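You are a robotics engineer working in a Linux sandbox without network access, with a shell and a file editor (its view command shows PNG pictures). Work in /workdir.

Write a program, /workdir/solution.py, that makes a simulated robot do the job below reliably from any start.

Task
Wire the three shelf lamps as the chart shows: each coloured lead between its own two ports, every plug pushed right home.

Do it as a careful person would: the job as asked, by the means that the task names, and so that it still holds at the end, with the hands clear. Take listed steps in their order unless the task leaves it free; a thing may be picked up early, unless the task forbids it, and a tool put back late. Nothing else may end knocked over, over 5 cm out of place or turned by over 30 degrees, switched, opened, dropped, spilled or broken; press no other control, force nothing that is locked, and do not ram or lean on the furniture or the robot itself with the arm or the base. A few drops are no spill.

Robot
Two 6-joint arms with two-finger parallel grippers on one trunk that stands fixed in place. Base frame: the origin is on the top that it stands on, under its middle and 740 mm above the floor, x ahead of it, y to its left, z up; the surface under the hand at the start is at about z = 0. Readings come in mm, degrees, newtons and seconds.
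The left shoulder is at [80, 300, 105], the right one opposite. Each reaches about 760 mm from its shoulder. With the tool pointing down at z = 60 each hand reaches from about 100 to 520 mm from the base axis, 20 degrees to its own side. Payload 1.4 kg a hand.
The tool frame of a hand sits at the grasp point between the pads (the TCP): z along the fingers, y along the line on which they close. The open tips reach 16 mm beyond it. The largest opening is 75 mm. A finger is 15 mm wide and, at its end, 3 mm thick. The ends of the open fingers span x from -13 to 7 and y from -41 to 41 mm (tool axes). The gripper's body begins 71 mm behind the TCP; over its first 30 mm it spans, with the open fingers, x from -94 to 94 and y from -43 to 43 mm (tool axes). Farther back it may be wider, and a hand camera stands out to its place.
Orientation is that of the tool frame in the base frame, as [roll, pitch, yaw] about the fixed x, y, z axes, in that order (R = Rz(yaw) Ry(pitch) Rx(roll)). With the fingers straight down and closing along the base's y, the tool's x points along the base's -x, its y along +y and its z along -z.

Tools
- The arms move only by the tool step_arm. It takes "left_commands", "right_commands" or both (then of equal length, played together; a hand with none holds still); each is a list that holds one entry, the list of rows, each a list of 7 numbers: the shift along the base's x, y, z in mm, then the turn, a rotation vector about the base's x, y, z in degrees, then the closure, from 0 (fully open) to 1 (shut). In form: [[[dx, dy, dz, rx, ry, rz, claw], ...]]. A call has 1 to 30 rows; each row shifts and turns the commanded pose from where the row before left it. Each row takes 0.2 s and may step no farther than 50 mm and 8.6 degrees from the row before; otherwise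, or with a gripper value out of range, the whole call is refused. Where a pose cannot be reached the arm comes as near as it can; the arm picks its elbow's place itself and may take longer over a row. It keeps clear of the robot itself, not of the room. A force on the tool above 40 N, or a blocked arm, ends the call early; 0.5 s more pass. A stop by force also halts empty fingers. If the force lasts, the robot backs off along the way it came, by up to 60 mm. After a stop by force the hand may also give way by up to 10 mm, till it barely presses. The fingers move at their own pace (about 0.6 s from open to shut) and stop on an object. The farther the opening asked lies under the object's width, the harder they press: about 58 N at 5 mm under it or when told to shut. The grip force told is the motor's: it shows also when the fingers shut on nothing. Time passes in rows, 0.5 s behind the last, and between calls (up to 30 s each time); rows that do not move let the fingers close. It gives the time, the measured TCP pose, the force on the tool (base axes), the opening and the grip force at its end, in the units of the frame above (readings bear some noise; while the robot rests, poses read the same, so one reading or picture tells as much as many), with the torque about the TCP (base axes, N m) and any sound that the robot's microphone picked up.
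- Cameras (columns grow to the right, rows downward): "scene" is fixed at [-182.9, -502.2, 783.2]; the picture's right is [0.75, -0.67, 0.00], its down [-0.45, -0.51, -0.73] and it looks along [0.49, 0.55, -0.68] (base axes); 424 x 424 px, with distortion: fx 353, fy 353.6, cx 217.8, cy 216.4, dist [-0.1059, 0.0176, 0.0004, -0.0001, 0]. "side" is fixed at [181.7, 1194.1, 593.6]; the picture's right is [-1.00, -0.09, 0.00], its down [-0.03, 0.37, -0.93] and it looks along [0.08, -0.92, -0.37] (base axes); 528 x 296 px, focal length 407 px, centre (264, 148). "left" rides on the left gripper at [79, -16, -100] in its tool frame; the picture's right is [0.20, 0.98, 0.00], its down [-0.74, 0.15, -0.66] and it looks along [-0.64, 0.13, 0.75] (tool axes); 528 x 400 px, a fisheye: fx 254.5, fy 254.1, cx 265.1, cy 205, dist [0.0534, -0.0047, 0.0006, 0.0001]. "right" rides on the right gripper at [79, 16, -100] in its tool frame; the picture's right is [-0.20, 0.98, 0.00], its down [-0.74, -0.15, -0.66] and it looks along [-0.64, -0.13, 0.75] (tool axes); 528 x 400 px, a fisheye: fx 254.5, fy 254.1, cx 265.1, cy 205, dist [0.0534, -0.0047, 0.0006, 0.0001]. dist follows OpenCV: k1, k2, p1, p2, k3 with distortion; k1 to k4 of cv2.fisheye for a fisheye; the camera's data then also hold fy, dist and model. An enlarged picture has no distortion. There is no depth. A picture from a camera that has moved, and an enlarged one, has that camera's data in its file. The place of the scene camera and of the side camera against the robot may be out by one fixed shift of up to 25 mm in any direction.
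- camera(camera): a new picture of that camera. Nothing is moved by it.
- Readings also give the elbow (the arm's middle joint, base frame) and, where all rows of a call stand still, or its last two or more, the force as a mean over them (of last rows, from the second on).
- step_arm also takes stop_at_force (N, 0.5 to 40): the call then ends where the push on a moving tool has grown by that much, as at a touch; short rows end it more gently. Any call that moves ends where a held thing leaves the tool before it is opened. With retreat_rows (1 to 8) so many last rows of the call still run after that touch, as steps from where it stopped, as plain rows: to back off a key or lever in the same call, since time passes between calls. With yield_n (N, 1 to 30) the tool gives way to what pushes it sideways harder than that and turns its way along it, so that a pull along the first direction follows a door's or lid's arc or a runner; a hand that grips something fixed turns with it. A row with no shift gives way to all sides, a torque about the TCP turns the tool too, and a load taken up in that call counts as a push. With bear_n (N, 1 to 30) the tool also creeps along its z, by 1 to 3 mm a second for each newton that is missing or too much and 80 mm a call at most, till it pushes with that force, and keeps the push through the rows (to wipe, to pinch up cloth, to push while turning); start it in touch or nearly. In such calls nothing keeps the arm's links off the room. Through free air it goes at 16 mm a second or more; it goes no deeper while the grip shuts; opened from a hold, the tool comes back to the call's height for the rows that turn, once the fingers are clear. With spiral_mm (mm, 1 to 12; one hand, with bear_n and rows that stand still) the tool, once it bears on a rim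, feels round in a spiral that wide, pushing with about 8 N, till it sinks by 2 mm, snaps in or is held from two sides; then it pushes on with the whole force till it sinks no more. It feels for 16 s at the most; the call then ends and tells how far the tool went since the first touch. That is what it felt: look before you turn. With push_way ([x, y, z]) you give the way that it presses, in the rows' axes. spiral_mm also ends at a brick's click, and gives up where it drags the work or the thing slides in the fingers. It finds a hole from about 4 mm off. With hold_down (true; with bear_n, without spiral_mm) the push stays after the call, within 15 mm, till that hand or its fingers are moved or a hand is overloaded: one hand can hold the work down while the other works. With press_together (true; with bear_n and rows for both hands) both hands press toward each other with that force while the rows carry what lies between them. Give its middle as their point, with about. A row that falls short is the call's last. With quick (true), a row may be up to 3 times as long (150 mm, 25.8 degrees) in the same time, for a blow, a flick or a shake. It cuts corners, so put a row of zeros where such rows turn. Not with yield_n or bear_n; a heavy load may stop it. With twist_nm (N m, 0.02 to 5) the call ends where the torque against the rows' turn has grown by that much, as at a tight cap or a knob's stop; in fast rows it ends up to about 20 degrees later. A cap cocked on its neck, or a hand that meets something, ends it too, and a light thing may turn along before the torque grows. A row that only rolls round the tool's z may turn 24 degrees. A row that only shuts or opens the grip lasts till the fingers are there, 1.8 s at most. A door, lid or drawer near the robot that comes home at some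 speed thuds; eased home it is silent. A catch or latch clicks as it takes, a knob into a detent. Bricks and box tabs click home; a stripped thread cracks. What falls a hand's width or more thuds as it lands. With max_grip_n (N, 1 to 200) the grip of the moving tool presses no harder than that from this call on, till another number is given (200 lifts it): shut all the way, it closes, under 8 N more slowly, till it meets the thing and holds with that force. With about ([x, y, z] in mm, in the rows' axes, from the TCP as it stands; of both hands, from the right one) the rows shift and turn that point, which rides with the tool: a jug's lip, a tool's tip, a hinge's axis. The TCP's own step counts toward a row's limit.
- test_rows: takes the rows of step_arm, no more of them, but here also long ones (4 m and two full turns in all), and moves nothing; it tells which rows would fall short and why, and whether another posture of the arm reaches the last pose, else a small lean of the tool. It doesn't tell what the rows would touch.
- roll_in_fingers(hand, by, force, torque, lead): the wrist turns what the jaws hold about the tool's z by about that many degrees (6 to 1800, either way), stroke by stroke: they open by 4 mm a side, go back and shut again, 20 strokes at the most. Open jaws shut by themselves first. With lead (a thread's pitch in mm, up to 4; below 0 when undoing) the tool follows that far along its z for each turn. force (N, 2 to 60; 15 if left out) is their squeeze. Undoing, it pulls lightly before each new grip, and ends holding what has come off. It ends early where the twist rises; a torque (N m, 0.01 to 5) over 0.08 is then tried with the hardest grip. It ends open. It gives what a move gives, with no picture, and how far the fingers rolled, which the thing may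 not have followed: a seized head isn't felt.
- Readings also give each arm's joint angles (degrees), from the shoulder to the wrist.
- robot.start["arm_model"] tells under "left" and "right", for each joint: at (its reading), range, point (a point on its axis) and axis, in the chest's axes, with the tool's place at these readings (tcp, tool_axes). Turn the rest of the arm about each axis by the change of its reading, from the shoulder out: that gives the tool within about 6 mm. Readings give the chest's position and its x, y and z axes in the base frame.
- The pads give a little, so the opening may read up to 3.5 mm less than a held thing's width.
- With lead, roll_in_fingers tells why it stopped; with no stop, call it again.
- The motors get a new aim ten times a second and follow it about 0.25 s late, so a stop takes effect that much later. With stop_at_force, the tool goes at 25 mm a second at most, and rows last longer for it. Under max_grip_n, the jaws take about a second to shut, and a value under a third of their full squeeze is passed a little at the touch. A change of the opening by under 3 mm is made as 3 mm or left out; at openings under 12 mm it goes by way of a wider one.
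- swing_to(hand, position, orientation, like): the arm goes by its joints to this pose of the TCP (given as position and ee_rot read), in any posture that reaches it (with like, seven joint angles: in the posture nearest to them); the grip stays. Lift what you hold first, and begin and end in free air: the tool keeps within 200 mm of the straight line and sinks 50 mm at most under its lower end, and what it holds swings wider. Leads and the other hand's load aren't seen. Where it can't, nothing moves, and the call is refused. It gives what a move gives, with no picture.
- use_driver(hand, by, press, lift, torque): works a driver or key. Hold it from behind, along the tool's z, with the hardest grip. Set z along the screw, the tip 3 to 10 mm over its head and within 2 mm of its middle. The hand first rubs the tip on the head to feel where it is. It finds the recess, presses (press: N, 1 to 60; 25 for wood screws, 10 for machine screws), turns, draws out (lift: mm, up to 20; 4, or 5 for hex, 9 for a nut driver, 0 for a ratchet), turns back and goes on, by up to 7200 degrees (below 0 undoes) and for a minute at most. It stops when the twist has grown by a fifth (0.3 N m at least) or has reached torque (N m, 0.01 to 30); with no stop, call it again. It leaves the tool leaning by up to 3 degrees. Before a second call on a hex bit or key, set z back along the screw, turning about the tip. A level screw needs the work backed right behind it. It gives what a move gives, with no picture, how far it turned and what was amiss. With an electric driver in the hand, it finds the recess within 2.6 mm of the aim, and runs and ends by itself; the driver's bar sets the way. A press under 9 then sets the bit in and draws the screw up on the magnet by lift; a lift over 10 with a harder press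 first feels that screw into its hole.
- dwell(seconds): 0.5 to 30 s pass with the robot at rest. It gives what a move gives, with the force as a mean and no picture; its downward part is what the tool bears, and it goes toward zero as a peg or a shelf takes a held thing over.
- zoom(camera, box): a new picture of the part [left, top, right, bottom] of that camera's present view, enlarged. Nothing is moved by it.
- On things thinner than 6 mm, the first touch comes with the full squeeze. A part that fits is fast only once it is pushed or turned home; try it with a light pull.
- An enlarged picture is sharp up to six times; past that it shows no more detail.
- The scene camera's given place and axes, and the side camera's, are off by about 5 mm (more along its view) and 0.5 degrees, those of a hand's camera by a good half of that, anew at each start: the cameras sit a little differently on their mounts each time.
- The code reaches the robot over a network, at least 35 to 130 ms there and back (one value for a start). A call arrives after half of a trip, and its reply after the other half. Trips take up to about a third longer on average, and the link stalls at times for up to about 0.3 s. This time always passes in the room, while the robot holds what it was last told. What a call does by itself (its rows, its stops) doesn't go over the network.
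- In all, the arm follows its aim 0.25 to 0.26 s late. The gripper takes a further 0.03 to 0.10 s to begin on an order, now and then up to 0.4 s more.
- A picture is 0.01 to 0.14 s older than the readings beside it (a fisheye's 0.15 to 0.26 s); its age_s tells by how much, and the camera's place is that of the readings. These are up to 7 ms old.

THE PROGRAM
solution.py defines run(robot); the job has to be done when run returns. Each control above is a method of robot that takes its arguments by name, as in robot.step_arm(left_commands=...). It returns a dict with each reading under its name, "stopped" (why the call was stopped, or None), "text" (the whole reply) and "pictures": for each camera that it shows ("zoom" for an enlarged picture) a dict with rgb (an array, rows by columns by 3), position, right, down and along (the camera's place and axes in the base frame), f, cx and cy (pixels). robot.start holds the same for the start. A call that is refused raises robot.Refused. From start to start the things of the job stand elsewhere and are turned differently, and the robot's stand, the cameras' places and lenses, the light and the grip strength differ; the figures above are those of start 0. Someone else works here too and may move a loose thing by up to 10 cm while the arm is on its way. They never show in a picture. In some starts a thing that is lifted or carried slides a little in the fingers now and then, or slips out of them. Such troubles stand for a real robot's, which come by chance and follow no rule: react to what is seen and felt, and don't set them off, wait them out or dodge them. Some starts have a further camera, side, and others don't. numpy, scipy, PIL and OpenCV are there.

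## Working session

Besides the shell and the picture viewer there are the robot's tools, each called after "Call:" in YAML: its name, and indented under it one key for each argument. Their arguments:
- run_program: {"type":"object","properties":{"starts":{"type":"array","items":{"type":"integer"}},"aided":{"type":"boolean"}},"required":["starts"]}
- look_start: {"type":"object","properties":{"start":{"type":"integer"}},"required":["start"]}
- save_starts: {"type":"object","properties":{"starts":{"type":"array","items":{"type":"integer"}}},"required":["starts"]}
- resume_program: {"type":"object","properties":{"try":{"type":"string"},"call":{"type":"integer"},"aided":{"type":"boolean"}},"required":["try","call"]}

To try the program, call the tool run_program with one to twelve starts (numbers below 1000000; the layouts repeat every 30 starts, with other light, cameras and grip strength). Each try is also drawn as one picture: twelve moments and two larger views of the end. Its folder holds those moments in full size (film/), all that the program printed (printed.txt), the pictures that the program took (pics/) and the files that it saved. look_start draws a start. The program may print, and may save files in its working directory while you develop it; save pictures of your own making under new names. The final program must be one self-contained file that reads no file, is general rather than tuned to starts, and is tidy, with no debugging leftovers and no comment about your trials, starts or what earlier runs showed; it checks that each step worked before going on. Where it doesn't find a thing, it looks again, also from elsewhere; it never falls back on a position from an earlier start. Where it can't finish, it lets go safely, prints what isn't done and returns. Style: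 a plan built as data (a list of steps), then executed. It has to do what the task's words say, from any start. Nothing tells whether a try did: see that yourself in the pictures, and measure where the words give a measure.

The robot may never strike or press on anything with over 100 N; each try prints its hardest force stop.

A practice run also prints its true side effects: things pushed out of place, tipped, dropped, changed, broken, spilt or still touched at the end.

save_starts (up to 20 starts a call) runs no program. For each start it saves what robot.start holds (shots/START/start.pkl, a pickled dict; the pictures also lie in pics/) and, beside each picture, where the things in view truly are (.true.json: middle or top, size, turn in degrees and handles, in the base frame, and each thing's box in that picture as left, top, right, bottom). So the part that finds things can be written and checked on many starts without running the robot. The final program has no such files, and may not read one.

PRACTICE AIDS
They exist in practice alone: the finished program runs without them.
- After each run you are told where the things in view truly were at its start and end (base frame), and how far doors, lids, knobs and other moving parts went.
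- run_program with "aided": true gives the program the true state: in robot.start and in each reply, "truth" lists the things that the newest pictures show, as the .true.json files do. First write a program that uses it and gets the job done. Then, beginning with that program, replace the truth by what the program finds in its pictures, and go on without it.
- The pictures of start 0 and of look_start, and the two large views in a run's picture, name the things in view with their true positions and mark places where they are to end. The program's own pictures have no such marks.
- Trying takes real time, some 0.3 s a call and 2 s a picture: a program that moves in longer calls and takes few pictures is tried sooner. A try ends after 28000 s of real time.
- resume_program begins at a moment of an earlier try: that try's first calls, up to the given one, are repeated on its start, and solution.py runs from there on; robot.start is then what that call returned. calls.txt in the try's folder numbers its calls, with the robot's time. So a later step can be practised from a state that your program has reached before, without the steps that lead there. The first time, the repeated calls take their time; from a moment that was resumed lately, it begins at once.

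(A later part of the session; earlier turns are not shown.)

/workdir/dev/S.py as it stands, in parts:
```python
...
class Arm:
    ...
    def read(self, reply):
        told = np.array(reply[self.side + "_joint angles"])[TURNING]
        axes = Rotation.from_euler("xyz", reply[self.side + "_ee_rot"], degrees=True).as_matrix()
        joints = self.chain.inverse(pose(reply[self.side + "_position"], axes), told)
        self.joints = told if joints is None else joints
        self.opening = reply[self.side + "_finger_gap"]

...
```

```bash
cd /workdir; cat src/e_arm.py src/f_room.py src/i_plan.py; cat dev/mk.sh dev/dbg.py dev/lg.sh
```

```text
# ---------------------------------------------------------------- the arms

FRICTION = np.array([0.4, 1.0, 1.0, 1.15, 0.85, 0.9])           # degrees that a joint trails its aim
STIFFNESS = np.radians([80, 80, 80, 10, 10, 10]) * 1000         # N mm to a degree
TURNING = [0, 1, 3, 4, 5, 6]
BOARD_AHEAD = 450                                               # the middle of the search for the board
DOWN = np.diag([-1.0, 1.0, -1.0])


def leaning(place, heading, lean):
    """The tool's pose with the fingers pointing down, and forward along this heading by the lean."""
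    return pose(place, turn(Z * heading) @ turn(-Y * lean) @ DOWN)


class Chain:
    """The kinematics of one arm in the robot's base frame."""

    def __init__(self, model, chest):
        self.rest = np.array(model["at"])[TURNING]
        self.low, self.high = np.array(model["range"])[TURNING].T
        self.points = np.array(model["point"])[TURNING] + chest
        self.axes = unit(np.array(model["axis"])[TURNING])
        self.tool = pose(np.add(model["tcp"], chest), squared_up(np.transpose(model["tool_axes"])))

    def links(self, joints):
        """The tool's pose, and a point on each joint's axis with that axis."""
        frame, pivots, axes = np.eye(4), [], []
        for axis, point, angle in zip(self.axes, self.points, joints - self.rest):
            pivots.append(carry(frame, point))
            axes.append(frame[:3, :3] @ axis)
            swing = turn(axis * angle)
            frame = frame @ pose(point - swing @ point, swing)
        return frame @ self.tool, np.array(pivots), np.array(axes)

    def forward(self, joints):
        return self.links(joints)[0]

    def slopes(self, joints, point=(0, 0, 0)):
        """The tool's pose, and how a point of it shifts and turns with each joint."""
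        tool, pivots, axes = self.links(joints)
        return tool, np.vstack([np.radians(np.cross(axes, carry(tool, point) - pivots)).T, axes.T])

    def inverse(self, goal, joints=None):
        if joints is None:
            out = carry(goal, -166 * Z) - self.points[0]
            bearing = np.degrees(np.arctan2(out[1], out[0]))
            joints = np.array([-bearing, 15, 100, 50, 90, wrapped(heading_of(goal @ pose(axes=turn(Z * 90))) - 90 - bearing)])
        for _ in range(25):
            tool, slopes = self.slopes(joints)
            error = np.r_[goal[:3, 3] - tool[:3, 3], turn_of(goal[:3, :3] @ tool[:3, :3].T)]
            if np.abs(error).max() < 0.005:
                return joints
            step = np.linalg.lstsq(slopes, error, rcond=1e-4)[0]
            joints = joints + step * min(1, 20 / np.abs(step).max())
        return None

    def margin(self, joints):
        """Degrees left to the nearest limit, or to the stretched elbow."""
        return -np.inf if joints is None else min((joints - self.low).min(), (self.high - joints).min(), joints[2] - 25)


class Arm:
    """One arm with its camera. It learns from its pictures of the board where it truly is."""

    def __init__(self, robot, side):
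        self.robot, self.side = robot, side
        self.chain = Chain(robot.start["arm_model"][side], robot.start["chest position"])
        self.read(robot.start)
        self.aim, self.bias = self.chain.forward(self.joints), np.zeros(6)
        self.gap, self.held, self.wide = 75.0, None, None
        self.mount = camera_mount(side)
        self.stand, self.errors, self.fixes = pose(-BOARD_AHEAD * X), np.zeros(18), []
        self.local, self.local_joints = np.zeros(6), self.joints

    def read(self, reply):
        self.reply = reply  #dbg
        told = np.array(reply[self.side + "_joint angles"])[TURNING]
        axes = Rotation.from_euler("xyz", reply[self.side + "_ee_rot"], degrees=True).as_matrix()
        joints = self.chain.inverse(pose(reply[self.side + "_position"], axes), told)
        self.joints = told if joints is None else joints
        self.opening = reply[self.side + "_finger_gap"]

    # ---- where the tool truly is

    def base(self, errors=None):
        errors = self.errors if errors is None else errors
        return pose((*errors[:2], 0), turn(Z * errors[2])) @ self.stand

    def modelled(self, joints, errors):
        """The tool's pose with the base's place, joint offsets, sag and a last twist put right."""
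        sag = np.r_[0, errors[9:12], 0, 0] * (joints - self.chain.rest) / 100
        return self.base(errors) @ self.chain.forward(joints + errors[3:9] + sag) @ twist(errors[12:])

    def tool(self, joints=None):
        joints = self.joints if joints is None else joints
        fade = np.exp(-0.5 * np.sum(((joints - self.local_joints) / 20) ** 2))
        return self.modelled(joints, self.errors) @ twist(fade * self.local)

    def own_side(self, place, heading, lean):
        """A pose that is given in the base frame for the left arm, mirrored for the right one."""
        sign = 1 if self.side == "left" else -1
        return self.base() @ leaning(np.multiply(place, [1, sign, 1]), heading * sign, lean)

    def joints_for(self, goal, near=None):
        """The joint readings at which the tool truly has this pose, or None if it is out of reach."""
        back = inverse(self.base())
        joints = self.chain.inverse(back @ goal) if near is None else near
        for _ in range(3):
            if joints is not None:
                joints = self.chain.inverse(back @ goal @ inverse(back @ self.tool(joints)) @ self.chain.forward(joints), joints)
        return joints if self.chain.margin(joints) > 3 else None

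    def learn(self, fix, joints):
        """Take in where the camera was seen to be at these joint readings."""
        slack = np.diag(np.square([0.6, 0.6, 0.6, 0.2, 0.2, 0.2]))
        weight = np.linalg.cholesky(np.linalg.inv(np.linalg.inv(fix.information) + slack)).T
        self.fixes = self.fixes[:6] + self.fixes[6:][-20:] + [(joints, inverse(fix.frame), weight)]
        spread = [30, 30, 5] + [2] * 6 + [1.5] * 3 + [1.5] * 3 + [0.5] * 3

        def errors(x):
            return np.concatenate([w @ twist_of(seen @ self.modelled(angles, x) @ self.mount)
                                   for angles, seen, w in self.fixes])

        self.errors, _ = solve(errors, self.errors, spread, outlier=3, rounds=2 if len(self.fixes) > 4 else 6)
        camera = self.modelled(joints, self.errors) @ self.mount
        step = np.linalg.solve(fix.information + np.linalg.inv(4 * slack),
                               fix.information @ twist_of(inverse(camera) @ fix.frame))
        self.local, self.local_joints = twist_of(self.mount @ twist(step) @ inverse(self.mount)), joints

    # ---- pictures

    def view(self, picture, margin):
        view = View(picture, self.tool() @ self.mount)
        gap = self.opening if self.held is None else 2 * RADIUS
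        view.hidden = np.maximum(view.hidden, hand_cover(view, self.mount, gap, margin))
        return view

    def look(self, margin=1.0):
        self.wide = self.view(self.robot.camera(camera=self.side)["pictures"][self.side], margin)
        return self.wide

    def zoom(self, place, width):
        """An enlarged picture of this many millimetres around a place."""
        frame = self.tool() @ self.mount
        half = np.clip(self.wide.scale(place, frame) * width / 2, 40, 150)
        middle = np.clip(self.wide.project(place, frame), half, self.wide.size - half)
        box = [int(round(k)) for k in (*(middle - half), *(middle + half))]
        return self.view(self.robot.zoom(camera=self.side, box=box)["pictures"]["zoom"], 0.3)

    # ---- moving

    def play(self, aims, gap=None):
        """Send the motors through these joint angles. Gives the robot's replies as text."""
        self.gap = self.gap if gap is None else gap
        claw = float(np.clip(1 - self.gap / 75, 0, 1))
        rows, aim = [], self.aim
        for goal in (self.chain.forward(joints + self.bias) for joints in aims):
            size = max(np.linalg.norm(goal[:3, 3] - aim[:3, 3]) / 45,
                       np.linalg.norm(turn_of(goal[:3, :3] @ aim[:3, :3].T)) / 8)
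            for left in range(int(size) + 1, 0, -1):
                part = blend(aim, goal, 1 / left)
                shift = np.round(part[:3, 3] - aim[:3, 3], 1)
                swing = np.round(turn_of(part[:3, :3] @ aim[:3, :3].T), 1)
                aim = pose(aim[:3, 3] + shift, turn(swing) @ aim[:3, :3])
                rows.append(([*shift.tolist(), *swing.tolist(), claw], aim))
        text = ""
        for first in range(0, len(rows), 30):
            batch = rows[first:first + 30]
            reply = self.robot.step_arm(**{self.side + "_commands": [[row for row, _ in batch]]})
            self.read(reply)
            self.aim, text = batch[-1][1], text + reply["text"]
            trace(self, reply)  #dbg
            if reply["stopped"] or "out of reach" in reply["text"]:
                self.aim, self.bias = self.chain.forward(self.joints), np.zeros(6)
                raise Stopped(f"the {self.side} arm did not get there: {reply['stopped'] or 'out of reach'}", text)
        return text

    def line(self, joints, goal, step):
        """Joint angles along a straight line of the tool from these angles on, or None."""
        start, path = self.tool(joints), [joints]
        size = max(np.linalg.norm(goal[:3, 3] - start[:3, 3]) / step,
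                   np.linalg.norm(turn_of(goal[:3, :3] @ start[:3, :3].T)) / min(7, step / 3))
        for share in np.linspace(0, 1, int(size) + 2)[1:]:
            path.append(self.joints_for(blend(start, goal, share), path[-1]))
            if path[-1] is None:
                return None
        return path[1:]

    def led(self, path):
        """The aims for a path, each joint led ahead by its friction."""
        lead, aims = np.zeros(6), []
        for before, joints in zip([self.joints, *path], path):
            lead = np.clip(lead + 8 * (joints - before), -FRICTION, FRICTION)
            aims.append(joints + 0.8 * lead)
        return aims

    def move(self, goal, step=30, gap=None):
        path = self.line(self.joints, goal, step)
        if path is None:
            raise Trouble(f"the {self.side} arm can't go that way")
        self.play(self.led(path) + path[-1:], gap)

    def settle(self, goal, within=(2.5, 2.5, 0.9), tries=3):
        """Come to rest at a pose close by. Swinging the aims ever less leaves no friction standing."""
        joints = self.joints_for(goal, self.joints)
        if joints is None:
            raise Trouble(f"the {self.side} arm can't reach there")
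        sizes = [*np.repeat([1.3, -1.15, 1.0, -0.85, 0.7, -0.5], 2), 0]
        for _ in range(tries):
            self.play([joints + size * FRICTION * [1, 1, -1, 1, 1, 1] for size in sizes])
            self.bias = np.clip(self.bias + 0.6 * (joints - self.joints), -2, 2)
            if (np.abs(self.tool()[:3, 3] - goal[:3, 3]) < within).all():
                break

    def strain(self, joints, force):
        """How far the aims have to lead to press on the held plug with this force."""
        slopes = self.chain.slopes(joints, self.held[:3, 3])[1][:3]
        return slopes.T @ (force @ self.base()[:3, :3]) * np.degrees(1) / STIFFNESS

    def grip(self, gap):
        self.play([self.joints] * 4, gap)


# ---------------------------------------------------------------- keeping clear

def spaced(corners, pitch):
    """Points along the lines between all of these corners."""
    corners = np.array(corners, float)
    return np.vstack([np.linspace(a, b, int(np.linalg.norm(b - a) / pitch) + 2)
                      for k, a in enumerate(corners) for b in corners[k + 1:]])


FINGER_SKIN = np.vstack([spaced(FINGER_PARTS[0], 7), spaced(FINGER_PARTS[1], 14),
                         spaced([(-52, 0, -47), (-52, 18, -50), (-94, 0, -66), (-94, 18, -66)], 10)])
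HAND_SKIN = np.vstack([spaced([(x, y, z) for x in (-94, 20) for y in (-43, 43) for z in (-71, -101)], 16),
                       spaced([(x, y, z) for x in (60, 97) for y in (-38, 38) for z in (-88, -130)], 16),
                       spaced([(x, y, z) for x in (-35, 35) for y in (-35, 35) for z in (-101, -200)], 25)])
FIXTURES = [(low, high) for low, high, _ in BOXES + [PLANK]] + [
    ((15, 205, 62), (50, 235, 80)), ((85, -700, 0), (400, 700, 400))] + [
    ((12, PORTS[port] - 24, 62), (70, PORTS[port] + 24, 129)) for port in PORTS if "lamp" in port]


def clearance(arm, joints, gap, taken):
    """How far the hand stays from the table, the board, the plugs in it and the rest of the robot."""
    tool, base = arm.tool(joints), arm.base()
    fingers = carry(tool, np.vstack([on_finger(FINGER_SKIN, gap, sign) for sign in (1, -1)]))
    hand = carry(tool, HAND_SKIN)
    points = np.vstack([fingers, hand])
    boxes = FIXTURES + [((-45, PORTS[port] - 7, 25), (0, PORTS[port] + 7, 41)) for port in taken]
    low, high = np.array(boxes).transpose(1, 0, 2)[:, :, None]
    room = np.linalg.norm(np.maximum(0, np.maximum(low - points, points - high)), axis=2).min()
    other = -1 if arm.side == "left" else 1
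    posts = carry(base, [(60, 300, 0), (60, -300, 0), (0, 0, 0), (180, 330 * other, 0), (300, 330 * other, 0)])
    wrist = carry(base, arm.chain.links(joints)[1][3:5])
    sides = min(points[:, 1].min(), wrist[:, 1].min() - 40) - (PLANK[0][1] - 190)
    return min(room, sides, hand[:, 2].min() - 15, fingers[:, 2].min() + 10,
               np.linalg.norm(points[:, :2] - posts[:, None, :2], axis=2).min() - 70)


def stance(arm, tool, gap, taken, room=4):
    """The joint angles for this pose of the tool if it is within reach and clear, else None."""
    joints = arm.joints_for(tool)
    return joints if joints is not None and clearance(arm, joints, gap, taken) > room else None


def route(arm, goal, taken, height=75):
    """A clear way for the tool to a pose: up, across and down."""
    start, end = arm.tool(), arm.joints_for(goal)
    if end is None:
        raise Trouble(f"the {arm.side} arm can't reach there")
    gap = max(arm.gap, arm.opening)
    needed = min(8, *(clearance(arm, joints, gap, taken) - 1.5 for joints in (arm.joints, end)))
    for rise, back in ((0, 0), (0, 40), (30, 0), (30, 60), (60, 30), (-30, 0), (0, 100)):
        first, last = (shifted(tool, [min(0, -30 - back - tool[0, 3]) * (back > 0), 0, max(0, height + rise - tool[2, 3])])
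                       for tool in (start, goal))
        up, over = arm.line(arm.joints, first, 20), arm.joints_for(last, end)
        down = None if up is None or over is None else arm.line(over, goal, 20)
        if down is None:
            continue
        steps = int(max(np.abs(over - up[-1]).max() / 5, np.linalg.norm(first[:3, 3] - last[:3, 3]) / 35)) + 2
        for across in (arm.line(up[-1], last, 35), list(np.linspace(up[-1], over, steps)[1:])):
            if across is not None and np.abs(across[-1] - over).max() < 1 and all(
                    clearance(arm, joints, gap, taken) > needed for joints in up + across + down):
                return up + across + down
    raise Trouble(f"the {arm.side} arm has no clear way")


# ---------------------------------------------------------------- the plan

TRIES = 8
Step = namedtuple("Step", "name subject action arguments")


def preparation(job):
    steps = []
    for arm in job.arms:
        steps += [Step(f"find the board with the {arm.side} hand", arm.side, job.find_board, [arm]),
                  Step(f"look over the {arm.side} side", arm.side, job.survey, [arm])]
    return steps + [Step("read the chart", "chart", job.read_chart, [])]


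def wiring_plan(job):
    """The steps that are left: plugs to put in, then a look at every plug that has not had one since."""
    ports = [port for port in job.open_ports() if job.failures[port] < TRIES]
    steps = [Step(f"put a {job.wiring[port]} plug into {port}", port, job.connect, [port]) for port in ports]
    order = list(PORTS)[::1 if job.active is job.arms[0] else -1]
    return steps or [Step(f"check {port}", port, job.check, [port]) for port in order
                     if port in job.seated - job.checked and job.failures[port] < TRIES and job.pressed[port] < 4]


def execute(job, steps):
    """Carry out steps until one fails. Gives whether all of them worked."""
    for step in steps:
        note("==", step.name)  #dbg
        try:
            step.action(*step.arguments)
        except (Trouble, job.robot.Refused) as trouble:
            note("!!", trouble)  #dbg
            print(f"Could not {step.name}: {trouble}.")
            job.failures[step.subject] += 1
            job.recover()
            return False
    return True


def run(robot):
    job = Job(robot)
    if all(any(execute(job, [step]) for _ in range(3)) for step in preparation(job)):
        while steps := wiring_plan(job):
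            note("plan", *[step.subject for step in steps])  #dbg
            execute(job, steps)
    any(execute(job, [Step("take the hands away", "hands", job.park, [])]) for _ in range(3))
    left = [port for port in PORTS if port not in job.checked]
    print("Not done: " + ", ".join(left) + "." if left else "All ten plugs are in their ports and right home.")
cd /workdir; cat $(LC_ALL=C ls src/*.py) > dev/all.py
grep -v '#dbg$' dev/all.py > dev/S.py
if [ "$1" = final ]; then cp dev/S.py solution.py; elif [ "$1" = dbg ]; then cat dev/all.py dev/dbg.py $2 > solution.py; fi


import pickle, time as _time
np.set_printoptions(precision=1, suppress=True, linewidth=200)
_S = dict(n=0, t=0, calls=0, truth=None, log=open('log.txt', 'w'))
def note(*a):
    print(f"{_S['t']:5.0f} c{_S['calls']}", *a, file=_S['log'], flush=True)
def keep(view, kind, arm, **more):
    _S['n'] += 1; name = f"{_S['n']:03d}{kind}"
    print(f"{_S['t']:5.0f} c{_S['calls']}", '    pic', name, file=_S['log'], flush=True)
    pickle.dump(dict(rgb=view.rgb.astype(np.uint8), f=view.focal[0], fy=view.focal[1], cx=view.centre[0] + .5, cy=view.centre[1] + .5,
                     model='fisheye' if view.fisheye is not None else None, dist=view.fisheye, frame=view.frame, hidden=view.hidden > .5,
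                     mount=arm.mount, side=arm.side, gap=arm.opening, held=arm.held, joints=arm.joints, truth=_S['truth'], **more), open(name + '.pkl', 'wb'))
def trace(arm, L):
    _S['t'] = L['time']
    extra = [l for l in L['text'].split('\n') if not l.startswith(('right_', 'chest', 'left_', 'time', 'stops so far')) and 'joints allow' not in l]
    F = L[arm.side + '_contact_force']
    if extra or np.linalg.norm(F) > 14: note('    ~', arm.side[0], arm.tool()[:3, 3], 'F', F, extra or '')
def true_depth(port):
    t = _S['truth']
    if not t: return ''
    t = t['things'] if isinstance(t, dict) else t
    by = -_S['job'].arms[0].base()[1, 3]
    return [o['centre'][0] for o in t if 'plug' in o['name'] and o['centre'][2] > 25 and abs(o['centre'][1] - by - PORTS[port]) < 18]
_init = Job.__init__
def _job_init(self, robot): _init(self, robot); _S['job'] = self
Job.__init__ = _job_init
class _Spy:
    def __init__(s, r): s.r = r; s.start = r.start; s.Refused = r.Refused
    def __getattr__(s, k):
        def f(**a):
            _S['calls'] += 1; L = getattr(s.r, k)(**a)
            if L.get('truth'): _S['truth'] = L['truth']
            return L
        return f
_run = run
def run(robot): _run(_Spy(robot))
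# lg.sh RUN_start [pattern]: short log
for d in /workdir/runs/$1; do echo "#### $(basename $d)"; grep -v ' pic ' $d/log.txt | grep -v ' fix \[.*\] 0\.[6-9]' | grep -v "~ [lr] \[.*\] $" | grep -Ev "${2:-ZZZ}" | sed 's/  */ /g; s/\[ /[/g' | cut -c1-170; done
```

```bash
cd /workdir; sed -n 1,330p src/h_job.py
```

```text
# ---------------------------------------------------------------- ways to take a plug

LEANS = (35, 41, 28, 47, 22)        # forward leans of the tool with which a plug can be put in
OPEN = 28.0
HOME = 0.6                          # a plug that stands out by more than this is pressed again
# `along` is where the pads take the plug behind its front face, `tips` their height over the table.
Pinch = namedtuple("Pinch", "along gap tips")
Grasp = namedtuple("Grasp", "arm lean backward direct")
PINCHES = {Pinch(along, gap, tips): abs(along - 16) / 3 + 1.5 * (gap < OPEN) + 5 * (tips > 3)
           for along in (16, 19, 13, 22, 10, 7) for gap in (OPEN, 20) for tips in (2.5, 5.3)}
PLAIN = min(PINCHES, key=PINCHES.get)


def best_pinch(low, high):
    """The pinch that keeps the fingers best off the cables around a plug, or None if none does."""
    x, y = AROUND[..., 0], np.abs(AROUND[..., 1])
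    costs = {}
    for pinch, cost in PINCHES.items():
        fingers = (np.abs(x + pinch.along + 1) < 9) & (y < pinch.gap / 2 + 4)
        under, on_top = (low & fingers).sum(), (low & fingers & (y < 4)).any()
        costs[pinch] = cost + under * (0.5 if pinch.tips < 3 or on_top else 0.01) + 0.5 * (high & fingers).sum()
    pinch = min(costs, key=costs.get)
    note("  pinch", pinch, round(costs[pinch], 1))  #dbg
    return pinch if costs[pinch] < 20 else None


def grasp_pose(frame, grasp, pinch):
    """The tool's pose that has the ends of its pads on a plug that lies in this frame."""
    heading = heading_of(frame) + 180 * grasp.backward
    tool = leaning((0, 0, 0), heading, grasp.lean)
    corners = carry(tool, FINGER_OUTLINE[1:3])
    lowest = corners[corners[:, 2].argmin()]
    touch = lowest + turn(Z * heading) @ X * np.sign(grasp.lean) * 2 if grasp.lean else corners.mean(0)
    place = carry(frame, -X * pinch.along) - touch
    return shifted(tool, [*place[:2], frame[2, 3] - AXIS_Z + pinch.tips - lowest[2]])


# ---------------------------------------------------------------- the job

class Job:
    def __init__(self, robot):
        self.robot = robot
        self.arms = [Arm(robot, side) for side in ("left", "right")]
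        self.active = None
        self.table = {}             # the table's tint in each camera
        self.wiring = {}            # port: the colour that the chart asks for
        self.seated = set()         # ports that have their plug
        self.checked = set()        # ports whose plug was seen to be home since a lead was last touched
        self.sightings = []         # loose plugs
        self.last_seen = {}         # colour: where a loose plug was before it went out of sight
        self.carried = None         # the colour in the hand
        self.failures, self.pressed = Counter(), Counter()

    def ends(self, colour):
        """The two ports of a lead, the left one first."""
        return [port for port in PORTS if self.wiring[port] == colour]

    def tied(self):
        return {self.wiring[port] for port in self.seated}

    # ---- moving about

    def go(self, arm, goal, gap=None, height=75):
        """Take an arm to a pose. Only one arm is out at a time."""
        if self.active not in (None, arm):
            self.park()
        self.active, arm.bias = arm, np.clip(arm.bias, -0.6, 0.6)
        path = route(arm, goal, self.seated, height)
        arm.play(arm.led(path) + path[-1:], gap)

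    def park(self):
        arm = self.active
        if arm is not None:
            self.go(arm, arm.own_side((265, 330, 125), 0, 8), height=110)
        self.active = None

    def hover(self, arm, tool, gap):
        """Bring the open fingers over a grasp, and take a picture from there."""
        above = shifted(tool, Z * 25)
        self.go(arm, above, gap, 85)
        if np.linalg.norm(arm.tool()[:3, 3] - above[:3, 3]) > 7:
            arm.settle(above, 4)
        self.observe(arm)

    def descend(self, arm, tool):
        arm.move(shifted(tool, Z * 18), 8)
        arm.move(shifted(tool, Z * 3), 6)
        arm.settle(tool)
        note("  down", arm.tool()[:3, 3] - tool[:3, 3])  #dbg
        if np.abs(arm.tool()[:3, 3] - tool[:3, 3]).max() > 6:
            raise Trouble("the fingers did not get down to the lead")

    def let_go(self, arm):
        arm.held = self.carried = None
        arm.grip(OPEN - 4)
        arm.move(shifted(arm.tool(), [-6, 0, 40]), 15)

    def nearest_arms(self, *places):
        def stretch(arm):
            shoulder = carry(arm.base(), arm.chain.points[0])
            return max(distance(place, shoulder) for place in places) - 80 * (arm is self.active)
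        return sorted(self.arms, key=stretch)

    def first_in_reach(self, choices, gap):
        """Go to the first of these arms and poses that can be reached. Gives the arm, or None."""
        for arm, tool in choices:
            if stance(arm, tool, gap, self.seated, 10) is not None:
                self.go(arm, tool, gap, 100)
                return arm
        return None

    # ---- seeing

    def masked(self, view):
        """Leave the seated plugs out of a picture."""
        for port in self.seated:
            ends = port_place(port) - X * np.array([[3], [BODY + 6]])
            if ((ends - view.frame[:3, 3]) @ view.frame[:3, 2] > 20).all():
                a, b = np.clip(view.project(ends), -3000, 3000).astype(int).tolist()
                cv2.line(view.hidden, a, b, 1, max(1, int(15 * view.scale(ends).max())))
        return view

    def observe(self, arm, spread=(4, 4, 4, 1, 1, 1), reaches=(8, 5, 3, 2)):
        """Take a picture, and put the arm's idea of its own place right by the board in it."""
        view = self.masked(arm.look())
        fix = fit_board(view, view.frame, [port for port in PORTS if port not in self.seated], reaches, spread)
        view.fixed = fix is not None and fix.share > 0.5
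        note("  fix", fix and twist_of(inverse(view.frame) @ fix.frame), fix and round(fix.share, 2), fix and len(fix.ports))  #dbg
        if view.fixed:
            arm.learn(fix, arm.joints)
            view.frame = arm.tool() @ arm.mount
        keep(view, "w", arm)  #dbg
        return view

    def close_up(self, arm, place, width):
        view = arm.zoom(place, width)
        view.maps = colour_maps(view, self.table[arm.side])
        return view

    def scan(self, arm):
        """Note the loose plugs in a new picture from above. Gives the picture."""
        view = self.observe(arm)
        self.table[arm.side] = table_tint(view)
        view.maps = colour_maps(view, self.table[arm.side])
        view.plugs = [plug for plug in find_plugs(view, view.maps, COLOURS) if plug.score > 0.62]
        for old in list(self.sightings):
            around = carry(old.frame, [(20, 0, 0), (-55, 0, 0), (-13, 20, 0), (-13, -20, 0)])
            if any(plug.colour == old.colour and distance(plug.middle, old.middle) < 30 for plug in view.plugs):
                self.sightings.remove(old)
            elif view.shows(view.project(around)).all() and view.scale(old.middle) > 0.9:
                self.sightings.remove(old)
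                self.last_seen[old.colour] = old.middle
        self.sightings = view.plugs + self.sightings
        note("  seen", *[f"{p.colour[:3]}{p.frame[:2, 3]}{heading_of(p.frame):.0f}/{p.score:.2f}" for p in view.plugs])  #dbg
        return view

    def loose(self, colour):
        """The likeliest sightings of this colour, no more than there can be."""
        plugs = sorted((plug for plug in self.sightings if plug.colour == colour), key=lambda plug: plug.score < 0.75)
        return plugs[:sum(port not in self.seated for port in self.ends(colour))]

    def look_down_on(self, spot):
        """Bring a camera as steeply over a spot as it gets, and scan. Gives None if none gets there."""
        choices = []
        for rank, arm in enumerate(self.nearest_arms(spot)):
            out = spot - carry(arm.base(), arm.chain.points[0])
            for heading, (lean, beyond) in product((0, np.degrees(np.arctan2(out[1], out[0]))), (
                    (-14, 5), (-7, 15), (0, 28), (0, 55), (0, 90), (8, 100), (18, 150))):
                tool = leaning((0, 0, 100), heading, lean)
                place = spot - turn(Z * heading) @ X * beyond - (tool @ arm.mount)[:3, 3]
                tool = shifted(tool, [min(place[0], -35), place[1], 0])
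                choices.append((distance((tool @ arm.mount)[:3, 3], spot) + 40 * rank + 0.3 * abs(heading), arm, tool))
        arm = self.first_in_reach((choice[1:] for choice in sorted(choices, key=lambda choice: choice[0])), 60)
        return arm and self.scan(arm)

    # ---- first steps

    def find_board(self, arm):
        """Learn where the board stands and how the camera sits on the hand."""
        for place in (None, (350, 260, 130), (350, 130, 130), (330, 380, 150)):
            if place is not None:
                self.go(arm, arm.own_side(place, 0, 10), 75)
            view, joints = arm.look(4), arm.joints
            fix = search_board(view)
            note(arm.side, "board", fix and fix.frame[:3, 3], fix and round(fix.share, 2))  #dbg
            if fix is not None and fix.share > 0.6:
                arm.stand = shifted(arm.stand, (fix.frame - view.frame)[:3, 3] * [1, 1, 0])
                break
        else:
            raise Trouble(f"the {arm.side} camera does not find the board")
        fits = []
        for place in ((250, 300, 125), (250, 200, 140), (280, 400, 140)):
            self.go(arm, arm.own_side(place, 0, 0), 75)
            fits.append(fit_mount(View(self.robot.camera(camera=arm.side)["pictures"][arm.side]), camera_mount(arm.side)))
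            note(arm.side, "mount", twist_of(inverse(camera_mount(arm.side)) @ fits[-1][0]), fits[-1][1])  #dbg
            if fits[-1][1] > 0.7:
                break
        arm.mount = max(fits, key=lambda fit: fit[1])[0]
        arm.learn(fix, joints)

    def survey(self, arm):
        """Learn the arm's own errors from views of the board, and look for the plugs on its side."""
        fixed = 0
        for place, heading, lean in (((320, 240, 90), -20, 30), ((330, 110, 70), 25, 35),
                                     ((330, 200, 100), 0, 20), ((320, 300, 80), 0, 35)):
            if fixed < 2:
                self.go(arm, arm.own_side(place, heading, lean), 60)
                fixed += self.observe(arm, (8, 8, 8, 2, 2, 2), (14, 10, 6, 4, 3, 2)).fixed
        if fixed < 2:
            raise Trouble(f"the {arm.side} camera has lost the board")
        for place in ((270, 60, 125), (270, 310, 125)):
            self.go(arm, arm.own_side(place, 0, 3))
            self.scan(arm)
        note(arm.side, "errors", arm.errors)  #dbg

    def read_chart(self):
        readings = Counter()
        for place, heading, lean in (((360, 125, 190), -20, 80), ((370, 60, 180), -20, 85), ((380, 180, 190), -35, 85)):
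            for arm in sorted(self.arms, key=lambda arm: arm is not self.active):
                self.go(arm, arm.own_side(place, heading, lean), 75)
                view = arm.zoom(CHART_FOOT + 150 * CHART_UP, 620)
                keep(view, "z", arm)  #dbg
                readings += chart_readings(view)
                note("  chart", [(" ".join(c[:3] for c in k), n) for k, n in readings.most_common(2)])  #dbg
                for colours, count in readings.most_common(1):
                    if count >= 15 and count > 0.8 * readings.total():
                        self.wiring = dict(zip(PORTS, colours))
                        return
        raise Trouble("the chart could not be read")

    # ---- in which order

    def clash(self, first, later):
        """What speaks against wiring the first of these leads while the later one still lies loose.

        Its plugs should not lie among the other's cables, and its hoop should not come to lie on the
        other's plugs, nor round them, least of all if the two leads belong far apart.
        """
        ours, theirs = ([PORTS[port] for port in self.ends(colour)] for colour in (first, later))
        apart = ramp(max(ours[1] - theirs[0], theirs[1] - ours[0]), 30, 120)
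        depths = np.array([hoop_depth(self.ends(first), plug.middle) for plug in self.loose(later)])
        cost = 2 * bell(depths, 25).sum() + (0, 1 + 6 * apart, 0.3 + 3 * apart)[(depths > 0).sum()]
        for plug, other in product(self.loose(first), self.loose(later)):
            back, side, _ = carry(inverse(other.frame), plug.middle)
            cost += 1.5 * (-230 < back < 0) * bell(side, 18)
        setbacks = [sum(self.failures[port] for port in self.ends(colour)) for colour in (first, later)]
        return cost + 1.5 * max(0, setbacks[0] - setbacks[1]) + 3 * (later in self.tied())

    def open_ports(self):
        """The ports that still want a plug, lead by lead. The plug that is ahead on a lead's way goes first."""
        wanted = [port for port in PORTS if port not in self.seated]
        colours = list(dict.fromkeys(self.wiring[port] for port in wanted))
        clashes = {pair: self.clash(*pair) for pair in permutations(colours, 2)}
        ports = []
        for colour in min(permutations(colours), key=lambda order: sum(clashes[pair] for pair in combinations(order, 2))):
            ends = [port for port in self.ends(colour) if port in wanted]
            leftward = sum(PORTS[port] - plug.middle[1] for port, plug in product(ends, self.loose(colour))) > 0
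            ports += ends if leftward else ends[::-1]
        return ports

    # ---- taking a plug

    def locate(self, port):
        """A loose plug for this port, freshly seen from close above, and the cables around it.

        The left plug is kept for the left port, so that the lead gets no loop.
        """
        colour, tried = self.wiring[port], []
        side = (1 if port == self.ends(colour)[0] else -1) * (1 if self.failures[port] % 4 < 3 else -1)
        grid = [np.array([x, y, 0.]) for x in (-130, -250) for y in range(-450, 451, 180)]
        for _ in range(18):
            centre = self.last_seen.get(colour, port_place(port))
            known = [plug.middle for plug in sorted(self.loose(colour), key=lambda plug: -side * plug.middle[1])]
            spots = [spot for spot in known if all(distance(spot, old) > 15 for old in tried)] + [
                spot for spot in sorted(grid, key=lambda spot: distance(spot, centre))
                if all(distance(spot, old) > 50 for old in tried)]
            if not spots:
                break
            spot = spots[0]
            tried.append(spot)
            view = self.look_down_on(spot)
            near = [plug for plug in view.plugs if plug.colour == colour and distance(plug.middle, spot) < 30] if view else []
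            for plug in near:
                close = self.close_up(self.active, plug.middle, 100)
                frame, score = refind_plug(close, plug.frame, colour)
                cables = cables_around(close, frame, colour, self.tied())
                keep(close, "t", self.active, plug=frame, guess=plug.frame, colour=colour, cables=cables, tied=self.tied(), table=self.table[self.active.side])  #dbg
                note("  top", frame[:2, 3], round(heading_of(frame)), round(score, 2), cables[0].sum(), cables[1].sum())  #dbg
                if score > 0.55:
                    plug.frame = frame
                    return plug, cables
                self.sightings.remove(plug)
                self.last_seen[colour] = plug.middle
        raise Hidden(f"no loose {colour} plug was found")

    def fits(self, arm, held, port, room=2):
        """Whether this arm can put a plug that it holds like this into the port."""
        return all(stance(arm, seated_frame(port, depth) @ inverse(held), OPEN, self.seated, room) is not None
                   for depth in (0, -30))

    def grasps(self, frame, pinch, port):
        """The ways to take a plug that lies like this, those that lead straight to the port first."""
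        arms = self.nearest_arms(frame[:3, 3], port_place(port))
        direct = [Grasp(arm, lean, False, True) for leans in (LEANS[:3], LEANS[3:]) for arm in arms for lean in leans]
        others = [Grasp(arm, lean, backward, False) for arm in arms for lean in (20, 0, 35, -20, -35)
                  for backward in (False, True)]
        for grasp in direct + others:
            tool = grasp_pose(frame, grasp, pinch)
            if all(stance(grasp.arm, shifted(tool, Z * up), pinch.gap, self.seated) is not None for up in (0, 70)) and (
                    not grasp.direct or self.fits(grasp.arm, inverse(tool) @ frame, port, 4)):
                yield grasp

    def pinch_plug(self, arm, frame, colour):
        """Shut the fingers on the plug that lies between them, and note how it sits there."""
        view = arm.zoom(middle_of(frame), 55)
        closer, share = fit_plug(view, frame, colour, (3, 3, 1, 0.01, 1.5, 5))
        keep(view, "g", arm, plug=closer, guess=frame, colour=colour)  #dbg
        held = inverse(arm.tool()) @ (closer if share > 0.5 else frame)
        along, across = unit(held[:3, 0] * [1, 0, 1]), np.sign(held[1, 1]) * Y
        arm.held = pose(held[:3, 3] * [1, 0, 1], np.column_stack([along, across, np.cross(along, across)]))
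        arm.grip(0)
        note("  shut", arm.opening, "plug", twist_of(inverse(frame) @ closer), round(share, 2))  #dbg
        if not 9 < arm.opening < 12.8:
            raise Trouble(f"the fingers did not shut on the {colour} plug alone")

    def take(self, plug, grasp, pinch):
        arm, frame = grasp.arm, plug.frame
        self.hover(arm, grasp_pose(frame, grasp, pinch), pinch.gap)
```

```bash
cd /workdir; sed -n 330,620p src/h_job.py
```

```text
        self.hover(arm, grasp_pose(frame, grasp, pinch), pinch.gap)
        view = self.close_up(arm, middle_of(frame), 70)
        seen, score = refind_plug(view, frame, plug.colour)
        keep(view, "v", arm, plug=seen, guess=frame, colour=plug.colour, table=self.table[arm.side])  #dbg
        note("  hover", twist_of(inverse(frame) @ seen), round(score, 2))  #dbg
        if score < 0.35:
            raise Trouble(f"the {plug.colour} plug is no longer there")
        frame = blend(frame, seen, 0.7) if score > 0.6 else frame
        self.descend(arm, grasp_pose(frame, grasp, pinch))
        self.pinch_plug(arm, frame, plug.colour)
        self.carried = plug.colour
        self.sightings = [old for old in self.sightings if old.colour != plug.colour or distance(old.middle, plug.middle) > 25]

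    def lift_clear(self, arm, cables):
        """Lift the held plug, first drawing it back from under any cable that lies over its front."""
        x, y = AROUND[..., 0], AROUND[..., 1]
        over = x[np.any(cables, 0) & (np.abs(y) < 5) & (x > carry(inverse(arm.held), 16 * Z)[0]) & (x < BARREL + 5)]
        first = BARREL + 6 - over.min() if len(over) > 8 else 0
        down, back = arm.tool(), -(arm.tool() @ arm.held)[:3, 0] * [1, 1, 0]
        for drawn in (first, first + 25):
            if drawn:
                note("  draw out", drawn)  #dbg
                arm.move(shifted(down, back * drawn + Z * 3), 8)
            arm.move(shifted(down, back * drawn + Z * 35), 12)
            view = self.measure_hold(arm)
            if not cable_on_top(view, arm.tool() @ arm.held, self.carried):
                return
            note("  cable on top")  #dbg
            arm.move(shifted(down, back * drawn + Z * 3), 10)
        raise Trouble(f"another cable lies over the {self.carried} plug")

    def measure_hold(self, arm):
        """Put right how the plug sits in the fingers, where it may have slid. Gives the picture."""
        if arm.opening < 8:
            raise Trouble(f"the {self.carried} plug slipped out")
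        guess = arm.tool() @ arm.held
        view, best = self.close_up(arm, middle_of(guess), 55), 0.5
        for slide, sink, tilt in ((0, 0, 0), (-5, 0, 0), (5, 0, 0), (0, -3, 0), (0, 0, 10), (0, 0, -10)):
            start = guess @ pose((slide - BODY / 2, 0, sink), turn(Y * tilt)) @ pose(X * BODY / 2)
            frame, share = fit_plug(view, start, self.carried, (2, 0.7, 2, 0.01, 3, 1.5))
            if share > best:
                arm.held, best = inverse(arm.tool()) @ frame, share + 0.1
            if best > 0.85:
                break
        keep(view, "h", arm, plug=arm.tool() @ arm.held, guess=guess, colour=self.carried, table=self.table[arm.side])  #dbg
        note("  hold", twist_of(inverse(guess) @ arm.tool() @ arm.held), round(best - 0.1, 2))  #dbg
        return view

    # ---- putting it down

    def lay_aside(self, arm, port):
        """Lay the held plug on a free spot from which it can be taken straight to its port."""
        colour, goal, here = self.carried, port_place(port), (arm.tool() @ arm.held)[:3, 3]
        anchors = [port_place(end) for end in self.ends(colour) if end in self.seated]
        hoops = [self.ends(other) for other in self.tied() - {colour}]

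        def cost(frame):
            middle = middle_of(frame)
            crowd = sum(bell(distance(middle, plug.middle), 35) for plug in self.sightings)
            crowd += sum(bell(hoop_depth(ends, middle), 25) for ends in hoops)
            return 0.3 * distance(middle, goal) + 0.3 * distance(middle, here) + abs(heading_of(frame)) + 150 * crowd

        frames = [lying((x, y), heading) for x in (-100, -130, -165, -200) for y in np.arange(-300, 301, 30) + goal[1]
                  for heading in range(-150, 181, 30) if all(distance(np.array([x, y]), end) < 290 for end in anchors)]
        choice = None
        for frame in sorted(frames, key=cost)[:500]:
            tool = shifted(frame, Z * 2) @ inverse(arm.held)
            if all(stance(arm, shifted(tool, Z * up), OPEN, self.seated, 6) is not None for up in (0, 70)):
                direct = any(grasp.direct for grasp in islice(self.grasps(frame, PLAIN, port), 1))
                choice = (frame, tool) if direct or choice is None else choice
                if direct:
                    break
        if choice is None:
            raise Trouble(f"there is no place for the {colour} plug")
        frame, tool = choice
        note("  lay", frame[:2, 3], round(heading_of(frame)))  #dbg
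        self.go(arm, shifted(tool, Z * 20), height=85)
        arm.move(shifted(tool, Z * 2), 5)
        self.let_go(arm)
        self.sightings.insert(0, Plug(colour, frame, 1))

    def drag(self, colour, spot):
        """Pull a plug that can't be taken out into the open by its own cable."""
        pinch = Pinch(0, 20, 0.5)
        anchors = [port_place(end) for end in self.ends(colour) if end in self.seated]
        for behind in (50, 110, 0):
            view = self.look_down_on(spot - behind * X)
            for frame, shift in pulls(view, colour, spot, self.tied())[:60] if view else ():
                place = frame[:3, 3]
                if any(distance(place + shift, end) > max(distance(place, end) + 15, 340 - distance(place, spot))
                       for end in anchors):
                    continue
                for arm, lean, backward in product(self.nearest_arms(place), (0, 20), (False, True)):
                    tool = grasp_pose(frame, Grasp(arm, lean, backward, False), pinch)
                    if all(stance(arm, shifted(tool, by + Z * up), OPEN, self.seated) is not None
                           for by in (0 * shift, shift) for up in (0, 70)):
                        note("  drag", place[:2], round(heading_of(frame)), shift)  #dbg
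                        self.hover(arm, tool, pinch.gap)
                        self.descend(arm, tool)
                        arm.grip(0)
                        note("  shut", arm.opening)  #dbg
                        if arm.opening < 0.5:
                            raise Trouble(f"the fingers missed the {colour} cable")
                        arm.move(shifted(tool, shift + Z * 4), 8)
                        self.let_go(arm)
                        self.last_seen[colour] = spot + shift
                        return
        raise Trouble(f"the {colour} lead has no free stretch")

    # ---- putting it in

    def line_up(self, arm, port, offset):
        """Run the plug's tip up to the hole until it gets there in line. Gives the joints and their lead."""
        goal = seated_frame(port, -BARREL - 3) @ pose(offset) @ inverse(arm.held)
        end, start = (arm.joints_for(shifted(goal, -back * X), arm.joints) for back in (0, 12))
        if end is None or start is None:
            raise Trouble(f"the {arm.side} arm can't reach {port}")
        way = np.where(end >= start, 1.0, -1.0)
        start = end - way * np.maximum(np.abs(end - start), 0.7)
        lead = 0.8 * way * FRICTION
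        for run_up in range(6):
            arm.play([start + lead - 1.6 * way * FRICTION] * 3 + list(np.linspace(start, end, 7) + lead))
            miss = carry(arm.tool() @ arm.held, X * BARREL) - port_place(port) - offset
            note("  line", miss)  #dbg
            if np.hypot(*miss[1:]) < 0.8 + 0.15 * run_up and abs(miss[0] + 3) < 2.5:
                break
            lead += (0.75 if run_up == 0 else 0.5) * np.clip(end - arm.joints, -2, 2)
        return end, lead

    def press(self, arm, home, lead, forces):
        """Press the held plug straight in with these forces, and ease off. Gives whether it snapped."""
        text = ""
        try:
            text += arm.play([home + lead + arm.strain(home, X * force) for force in forces])
            arm.play([home + arm.strain(home, X * force) for force in (18, 12, 6, 2, 0)])
        except Stopped as stop:
            text += stop.text
        note("  pressed", (arm.tool() @ arm.held)[:3, 3], "snap" in text)  #dbg
        return "snap" in text

    def push_in(self, arm, port, offset):
        """One try at the hole. Gives whether the plug snapped home."""
        end, lead = self.line_up(arm, port, offset)
        home = arm.joints_for(seated_frame(port, -2) @ pose(offset) @ inverse(arm.held), end)
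        if home is None:
            raise Trouble(f"the {arm.side} arm can't reach {port}")
        snapped = "snap" in arm.play(list(np.linspace(end, home, 8)[1:] + lead) + [
            home + lead / 2 + arm.strain(home, X * force) for force in np.linspace(1, 8, 6)])
        note("  touch", (arm.tool() @ arm.held)[:3, 3] - port_place(port))  #dbg
        for forces in ((11, 14, 17, 20, 22, 24), (8, 14, 19, 23, 26, 28)):
            snapped |= self.press(arm, home, lead / 2, forces)
            if snapped or (arm.tool() @ arm.held)[0, 3] < -7:
                break
        return snapped

    def insert(self, arm, port):
        """Carry the held plug to its port, close along the board where the hoops are low, and put it in."""
        taken, tool = arm.held, arm.tool()
        ahead = shifted(tool, [max(0, -80 - tool[0, 3]), 0, 90 - tool[2, 3]])
        if any(hoop_depth(self.ends(other), tool[:3, 3]) > -30 for other in self.tied() - {self.carried}):
            if stance(arm, ahead, OPEN, self.seated, 10) is not None:
                self.go(arm, ahead, height=90)
        front = seated_frame(port, -BARREL - 14)
        self.go(arm, front @ inverse(arm.held), height=90)
        for offset in np.array(((0, 0, 0), (0, 0, 0), (0, 0, 2), (0, 0, -2), (0, 2, 0), (0, -2, 0)), float):
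            arm.move(front @ inverse(arm.held), 6)
            arm.settle(front @ inverse(arm.held), 3, 2)
            self.observe(arm)
            self.measure_hold(arm)
            if not self.fits(arm, arm.held, port):
                tip = pose(carry(arm.held, X * BARREL), taken[:3, :3]) @ pose(-X * BARREL)
                if np.linalg.norm(turn_of((inverse(tip) @ arm.held)[:3, :3])) > 8 or not self.fits(arm, tip, port, 1):
                    raise Trouble(f"the {self.carried} plug has slid too far in the fingers")
                arm.held = tip
            if self.push_in(arm, port, offset):
                self.seated.add(port)
                self.let_go(arm)
                return
        raise Trouble(f"the {self.carried} plug did not go into {port}")

    def connect(self, port):
        """Put a plug of the chart's colour into this port."""
        colour, drag_first = self.wiring[port], self.failures[port] % 2 == 0 and self.failures[port] > 0
        self.checked.clear()
        for _ in range(5):
            try:
                plug, cables = self.locate(port)
            except Hidden:
                self.drag(colour, self.last_seen.get(colour, port_place(port) - 60 * X))
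                continue
            pinch = best_pinch(*cables)
            grasp = pinch and next(self.grasps(plug.frame, pinch, port), None)
            note("  grasp", grasp and (grasp.arm.side, grasp[1:]))  #dbg
            if grasp is None or drag_first:
                drag_first = False
                self.drag(colour, plug.middle)
                continue
            self.take(plug, grasp, pinch)
            self.lift_clear(grasp.arm, cables)
            if grasp.direct:
                return self.insert(grasp.arm, port)
            self.lay_aside(grasp.arm, port)
        raise Trouble(f"the {colour} plug could not be taken")

    # ---- checking

    def overlook(self, port, elsewhere):
        """Bring a camera over a port, in line with the face of its box. Gives the arm."""
        def flaw(choice):
            arm, tool = choice
            camera = tool @ arm.mount
            across, down, along = carry(inverse(camera), port_place(port))
            ray = port_place(port) - camera[:3, 3]
            unseen = not (-0.7 * along < down < -0.08 * along and abs(across) < 0.5 * along)
            stay = 3 * (arm is self.active) + 5 * (tool is here)
            return 100 * unseen + 60 * abs(unit(ray)[0]) + np.linalg.norm(ray) / 20 - stay

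        here = self.active and self.active.tool()
        choices = [(arm, leaning(np.array([x, PORTS[port], z]) + turn(Z * heading) @ X * ahead, heading, lean))
                   for arm, x, z, heading, lean, ahead in product(
                       self.arms, (-40, -25, -10, 15), (105, 130, 160), (90, -90, 60, -60), (0, 15, 30), (25, -25))]
        if elsewhere:
            choices = [(arm, tool) for arm, tool in choices if np.linalg.norm((tool - here)[:3, 3]) > 40]
        elif self.active and flaw((self.active, here)) < 12:
            return self.active
        arm = self.first_in_reach(sorted(choices, key=flaw), 20)
        if arm is None:
            raise Trouble(f"no camera gets over {port}")
        self.observe(arm)
        return arm

    def check(self, port):
        """See that the plug is in this port and right home, and press it again if it stands out."""
        colour = self.wiring[port]
        for elsewhere in (False, True):
            arm = self.overlook(port, elsewhere)
            view = self.close_up(arm, port_place(port) - 15 * X, 75)
            keep(view, "s", arm, port=port, colour=colour, table=self.table[arm.side])  #dbg
            out = stand_out(view, port, colour)
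            note("  check", port, out if out is None else round(out, 2), np.round(view.fit[1:], 2).tolist(), view.frame[:3, 3] - port_place(port), true_depth(port))  #dbg
            if out is not None:
                break
        else:
            self.seated.discard(port)
            self.last_seen[colour] = port_place(port) - 80 * X
            raise Trouble(f"the {colour} plug has come out of {port}")
        if out < (2 * HOME if self.pressed[port] else HOME):
            self.checked.add(port)
        else:
            self.pressed[port] += 1
            self.press_again(port, out)

    def press_again(self, port, out):
        frame, pinch = seated_frame(port, -out), Pinch(17, 24, 2.5)
        for arm, lean in product(self.nearest_arms(frame[:3, 3]), LEANS):
            tool = grasp_pose(frame, Grasp(arm, lean, False, True), pinch)
            if all(stance(arm, shifted(tool, by), pinch.gap, self.seated - {port}) is not None for by in (X * out, Z * 45)):
                self.checked.clear()
                self.hover(arm, tool, pinch.gap)
                self.descend(arm, tool)
                self.pinch_plug(arm, frame, self.wiring[port])
                home = arm.joints_for(shifted(arm.tool(), X * max(0, out - 2)), arm.joints)
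                self.press(arm, arm.joints if home is None else home, 0, (2, 5, 8, 11, 14, 17, 20, 22, 24, 24))
                return self.let_go(arm)
        raise Trouble(f"no hand gets to the plug in {port}")

    # ---- after trouble

    def recover(self):
        """Lay down what is carried, and lift the hand clear."""
        arm = self.active
        if arm is None:
            return
        try:
            if self.carried is not None:
                plug = arm.tool() @ arm.held
                self.last_seen[self.carried] = middle_of(plug)
                if arm.opening > 3 and plug[2, 3] > AXIS_Z + 8:
                    back = X * min(0, -90 - plug[0, 3])
                    arm.move(shifted(arm.tool(), back), 10)
                    self.last_seen[self.carried] += back
                    arm.move(shifted(arm.tool(), Z * max(AXIS_Z + 5 - plug[2, 3], 22 - arm.tool()[2, 3])), 8)
        except Trouble as trouble:
            print(trouble)
        try:
            if arm.tool()[2, 3] < 70 or arm.gap < 10:
                self.let_go(arm)
        except Trouble as trouble:
            print(trouble)
```

```bash
cd /workdir; sh dev/mk.sh dbg; cat > dev/undef.py <<'E'
import sys, symtable, builtins, ast
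src=open(sys.argv[1]).read()
t=symtable.symtable(src,'x','exec')
top={s.get_name() for s in t.get_symbols() if s.is_assigned() or s.is_imported() or s.is_namespace()}
used=set()
def walk(t):
    for s in t.get_symbols():
        if s.is_referenced() and (s.is_global() or t.get_type()=='module'):
            used.add(s.get_name())
            if s.get_name() not in top and not hasattr(builtins,s.get_name()): print('undefined',s.get_name(),t.get_name())
        if t.get_type()=='function' and s.is_local() and s.is_assigned() and not s.is_referenced() and s.get_name()!='_' and not any(s.get_name() in [x.get_name() for x in c.get_symbols()] for c in t.get_children()): print('unused local',s.get_name(),t.get_name())
    for c in t.get_children(): walk(c)
walk(t)
print('unused top',top-used)
tree=ast.parse(src)
attrs={n.attr for n in ast.walk(tree) if isinstance(n,ast.Attribute) and isinstance(n.ctx,ast.Load)}
for c in tree.body:
    if isinstance(c,ast.ClassDef):
        for f in c.body:
            if isinstance(f,ast.FunctionDef) and f.name not in attrs and not f.name.startswith('__'): print('unused method',c.name,f.name)
defs={f.name for c in tree.body if isinstance(c,ast.ClassDef) for f in c.body if isinstance(f,ast.FunctionDef)}|{n.attr for n in ast.walk(tree) if isinstance(n,ast.Attribute) and isinstance(n.ctx,ast.Store)}
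for n in ast.walk(tree):
    if isinstance(n,ast.Attribute) and isinstance(n.value,ast.Name) and n.value.id in('self','job','arm','view','plug') and n.attr not in defs: print('attr?',n.value.id,n.attr,n.lineno)
print('long lines',sum(len(l)>120 for l in src.split('\n')),'lines',src.count('\n'))
E
python3 dev/undef.py dev/S.py; cat dev/u.py; cat dev/mock.py; ls runs/017_start7 | head -80
```

```text
unused local hue colour_maps
unused local values likeness
unused local seen likeness
unused local share stand_out
unused local anchors lay_aside
unused top {'run', '_'}
long lines 12 lines 1639
import sys,pickle,glob; sys.path.insert(0,'/workdir/dev')
import S
from S import *
from montage import montage
np.set_printoptions(precision=2,suppress=True,linewidth=200)
def ld(run,n):
    p=pickle.load(open(glob.glob(f'/workdir/runs/{run}*/{n}.pkl')[0] if not n.endswith('.pkl') else n,'rb')); v=View(p,p['frame']); v.hidden=p['hidden'].astype(np.float32); v.p=p; return v
def bgr(v,g=.7): return np.ascontiguousarray((255*(v.rgb[...,::-1]/255.)**g).astype(np.uint8))
def dots(im,px,col=(0,255,0),r=1.,sc=1):
    for u in px: cv2.circle(im,tuple(np.clip((u+.5)*sc*16-8,-1e6,1e6).astype(int)),int(16*r),col,-1,cv2.LINE_AA,4)
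    return im
def drawplug(im,v,plug,col=(0,255,0),sc=1,r=1.):
    cam=inverse(plug)@v.frame; return dots(im,v.project(plug_outline(cam[:3,3])[0],cam),col,r,sc)
def show(ims,cols=3,sc=1,names=None): cv2.imwrite('/workdir/dev/v.png',montage(ims,cols,sc,names))
from u import *
class R: pass
def arms_for(by, s=0):
    r=R(); r.start=pickle.load(open(f'/workdir/shots/{s}/start.pkl','rb')); out=[]
    for side in ('left','right'):
        a=Arm(r,side); a.stand=pose((-440.5,-by,0)); out.append(a)
    return out
001m.pkl
002w.pkl
003w.pkl
004w.pkl
005w.pkl
006m.pkl
007w.pkl
008w.pkl
009w.pkl
010w.pkl
011z.pkl
012w.pkl
013t.pkl
014w.pkl
015v.pkl
016g.pkl
017w.pkl
018h.pkl
019w.pkl
020s.pkl
021w.pkl
022t.pkl
023w.pkl
024v.pkl
025g.pkl
026w.pkl
027h.pkl
028w.pkl
029s.pkl
030w.pkl
031t.pkl
032w.pkl
033v.pkl
034g.pkl
035w.pkl
036h.pkl
037w.pkl
038s.pkl
039w.pkl
040w.pkl
041w.pkl
042w.pkl
043t.pkl
044w.pkl
045v.pkl
046g.pkl
047w.pkl
048h.pkl
049w.pkl
050s.pkl
051w.pkl
052t.pkl
053w.pkl
054v.pkl
055g.pkl
056w.pkl
057h.pkl
058w.pkl
059s.pkl
060w.pkl
061t.pkl
062w.pkl
063v.pkl
064g.pkl
065w.pkl
066h.pkl
067w.pkl
068s.pkl
069w.pkl
070t.pkl
071w.pkl
072v.pkl
073g.pkl
074w.pkl
075h.pkl
076w.pkl
077s.pkl
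078w.pkl
079t.pkl
080w.pkl
```

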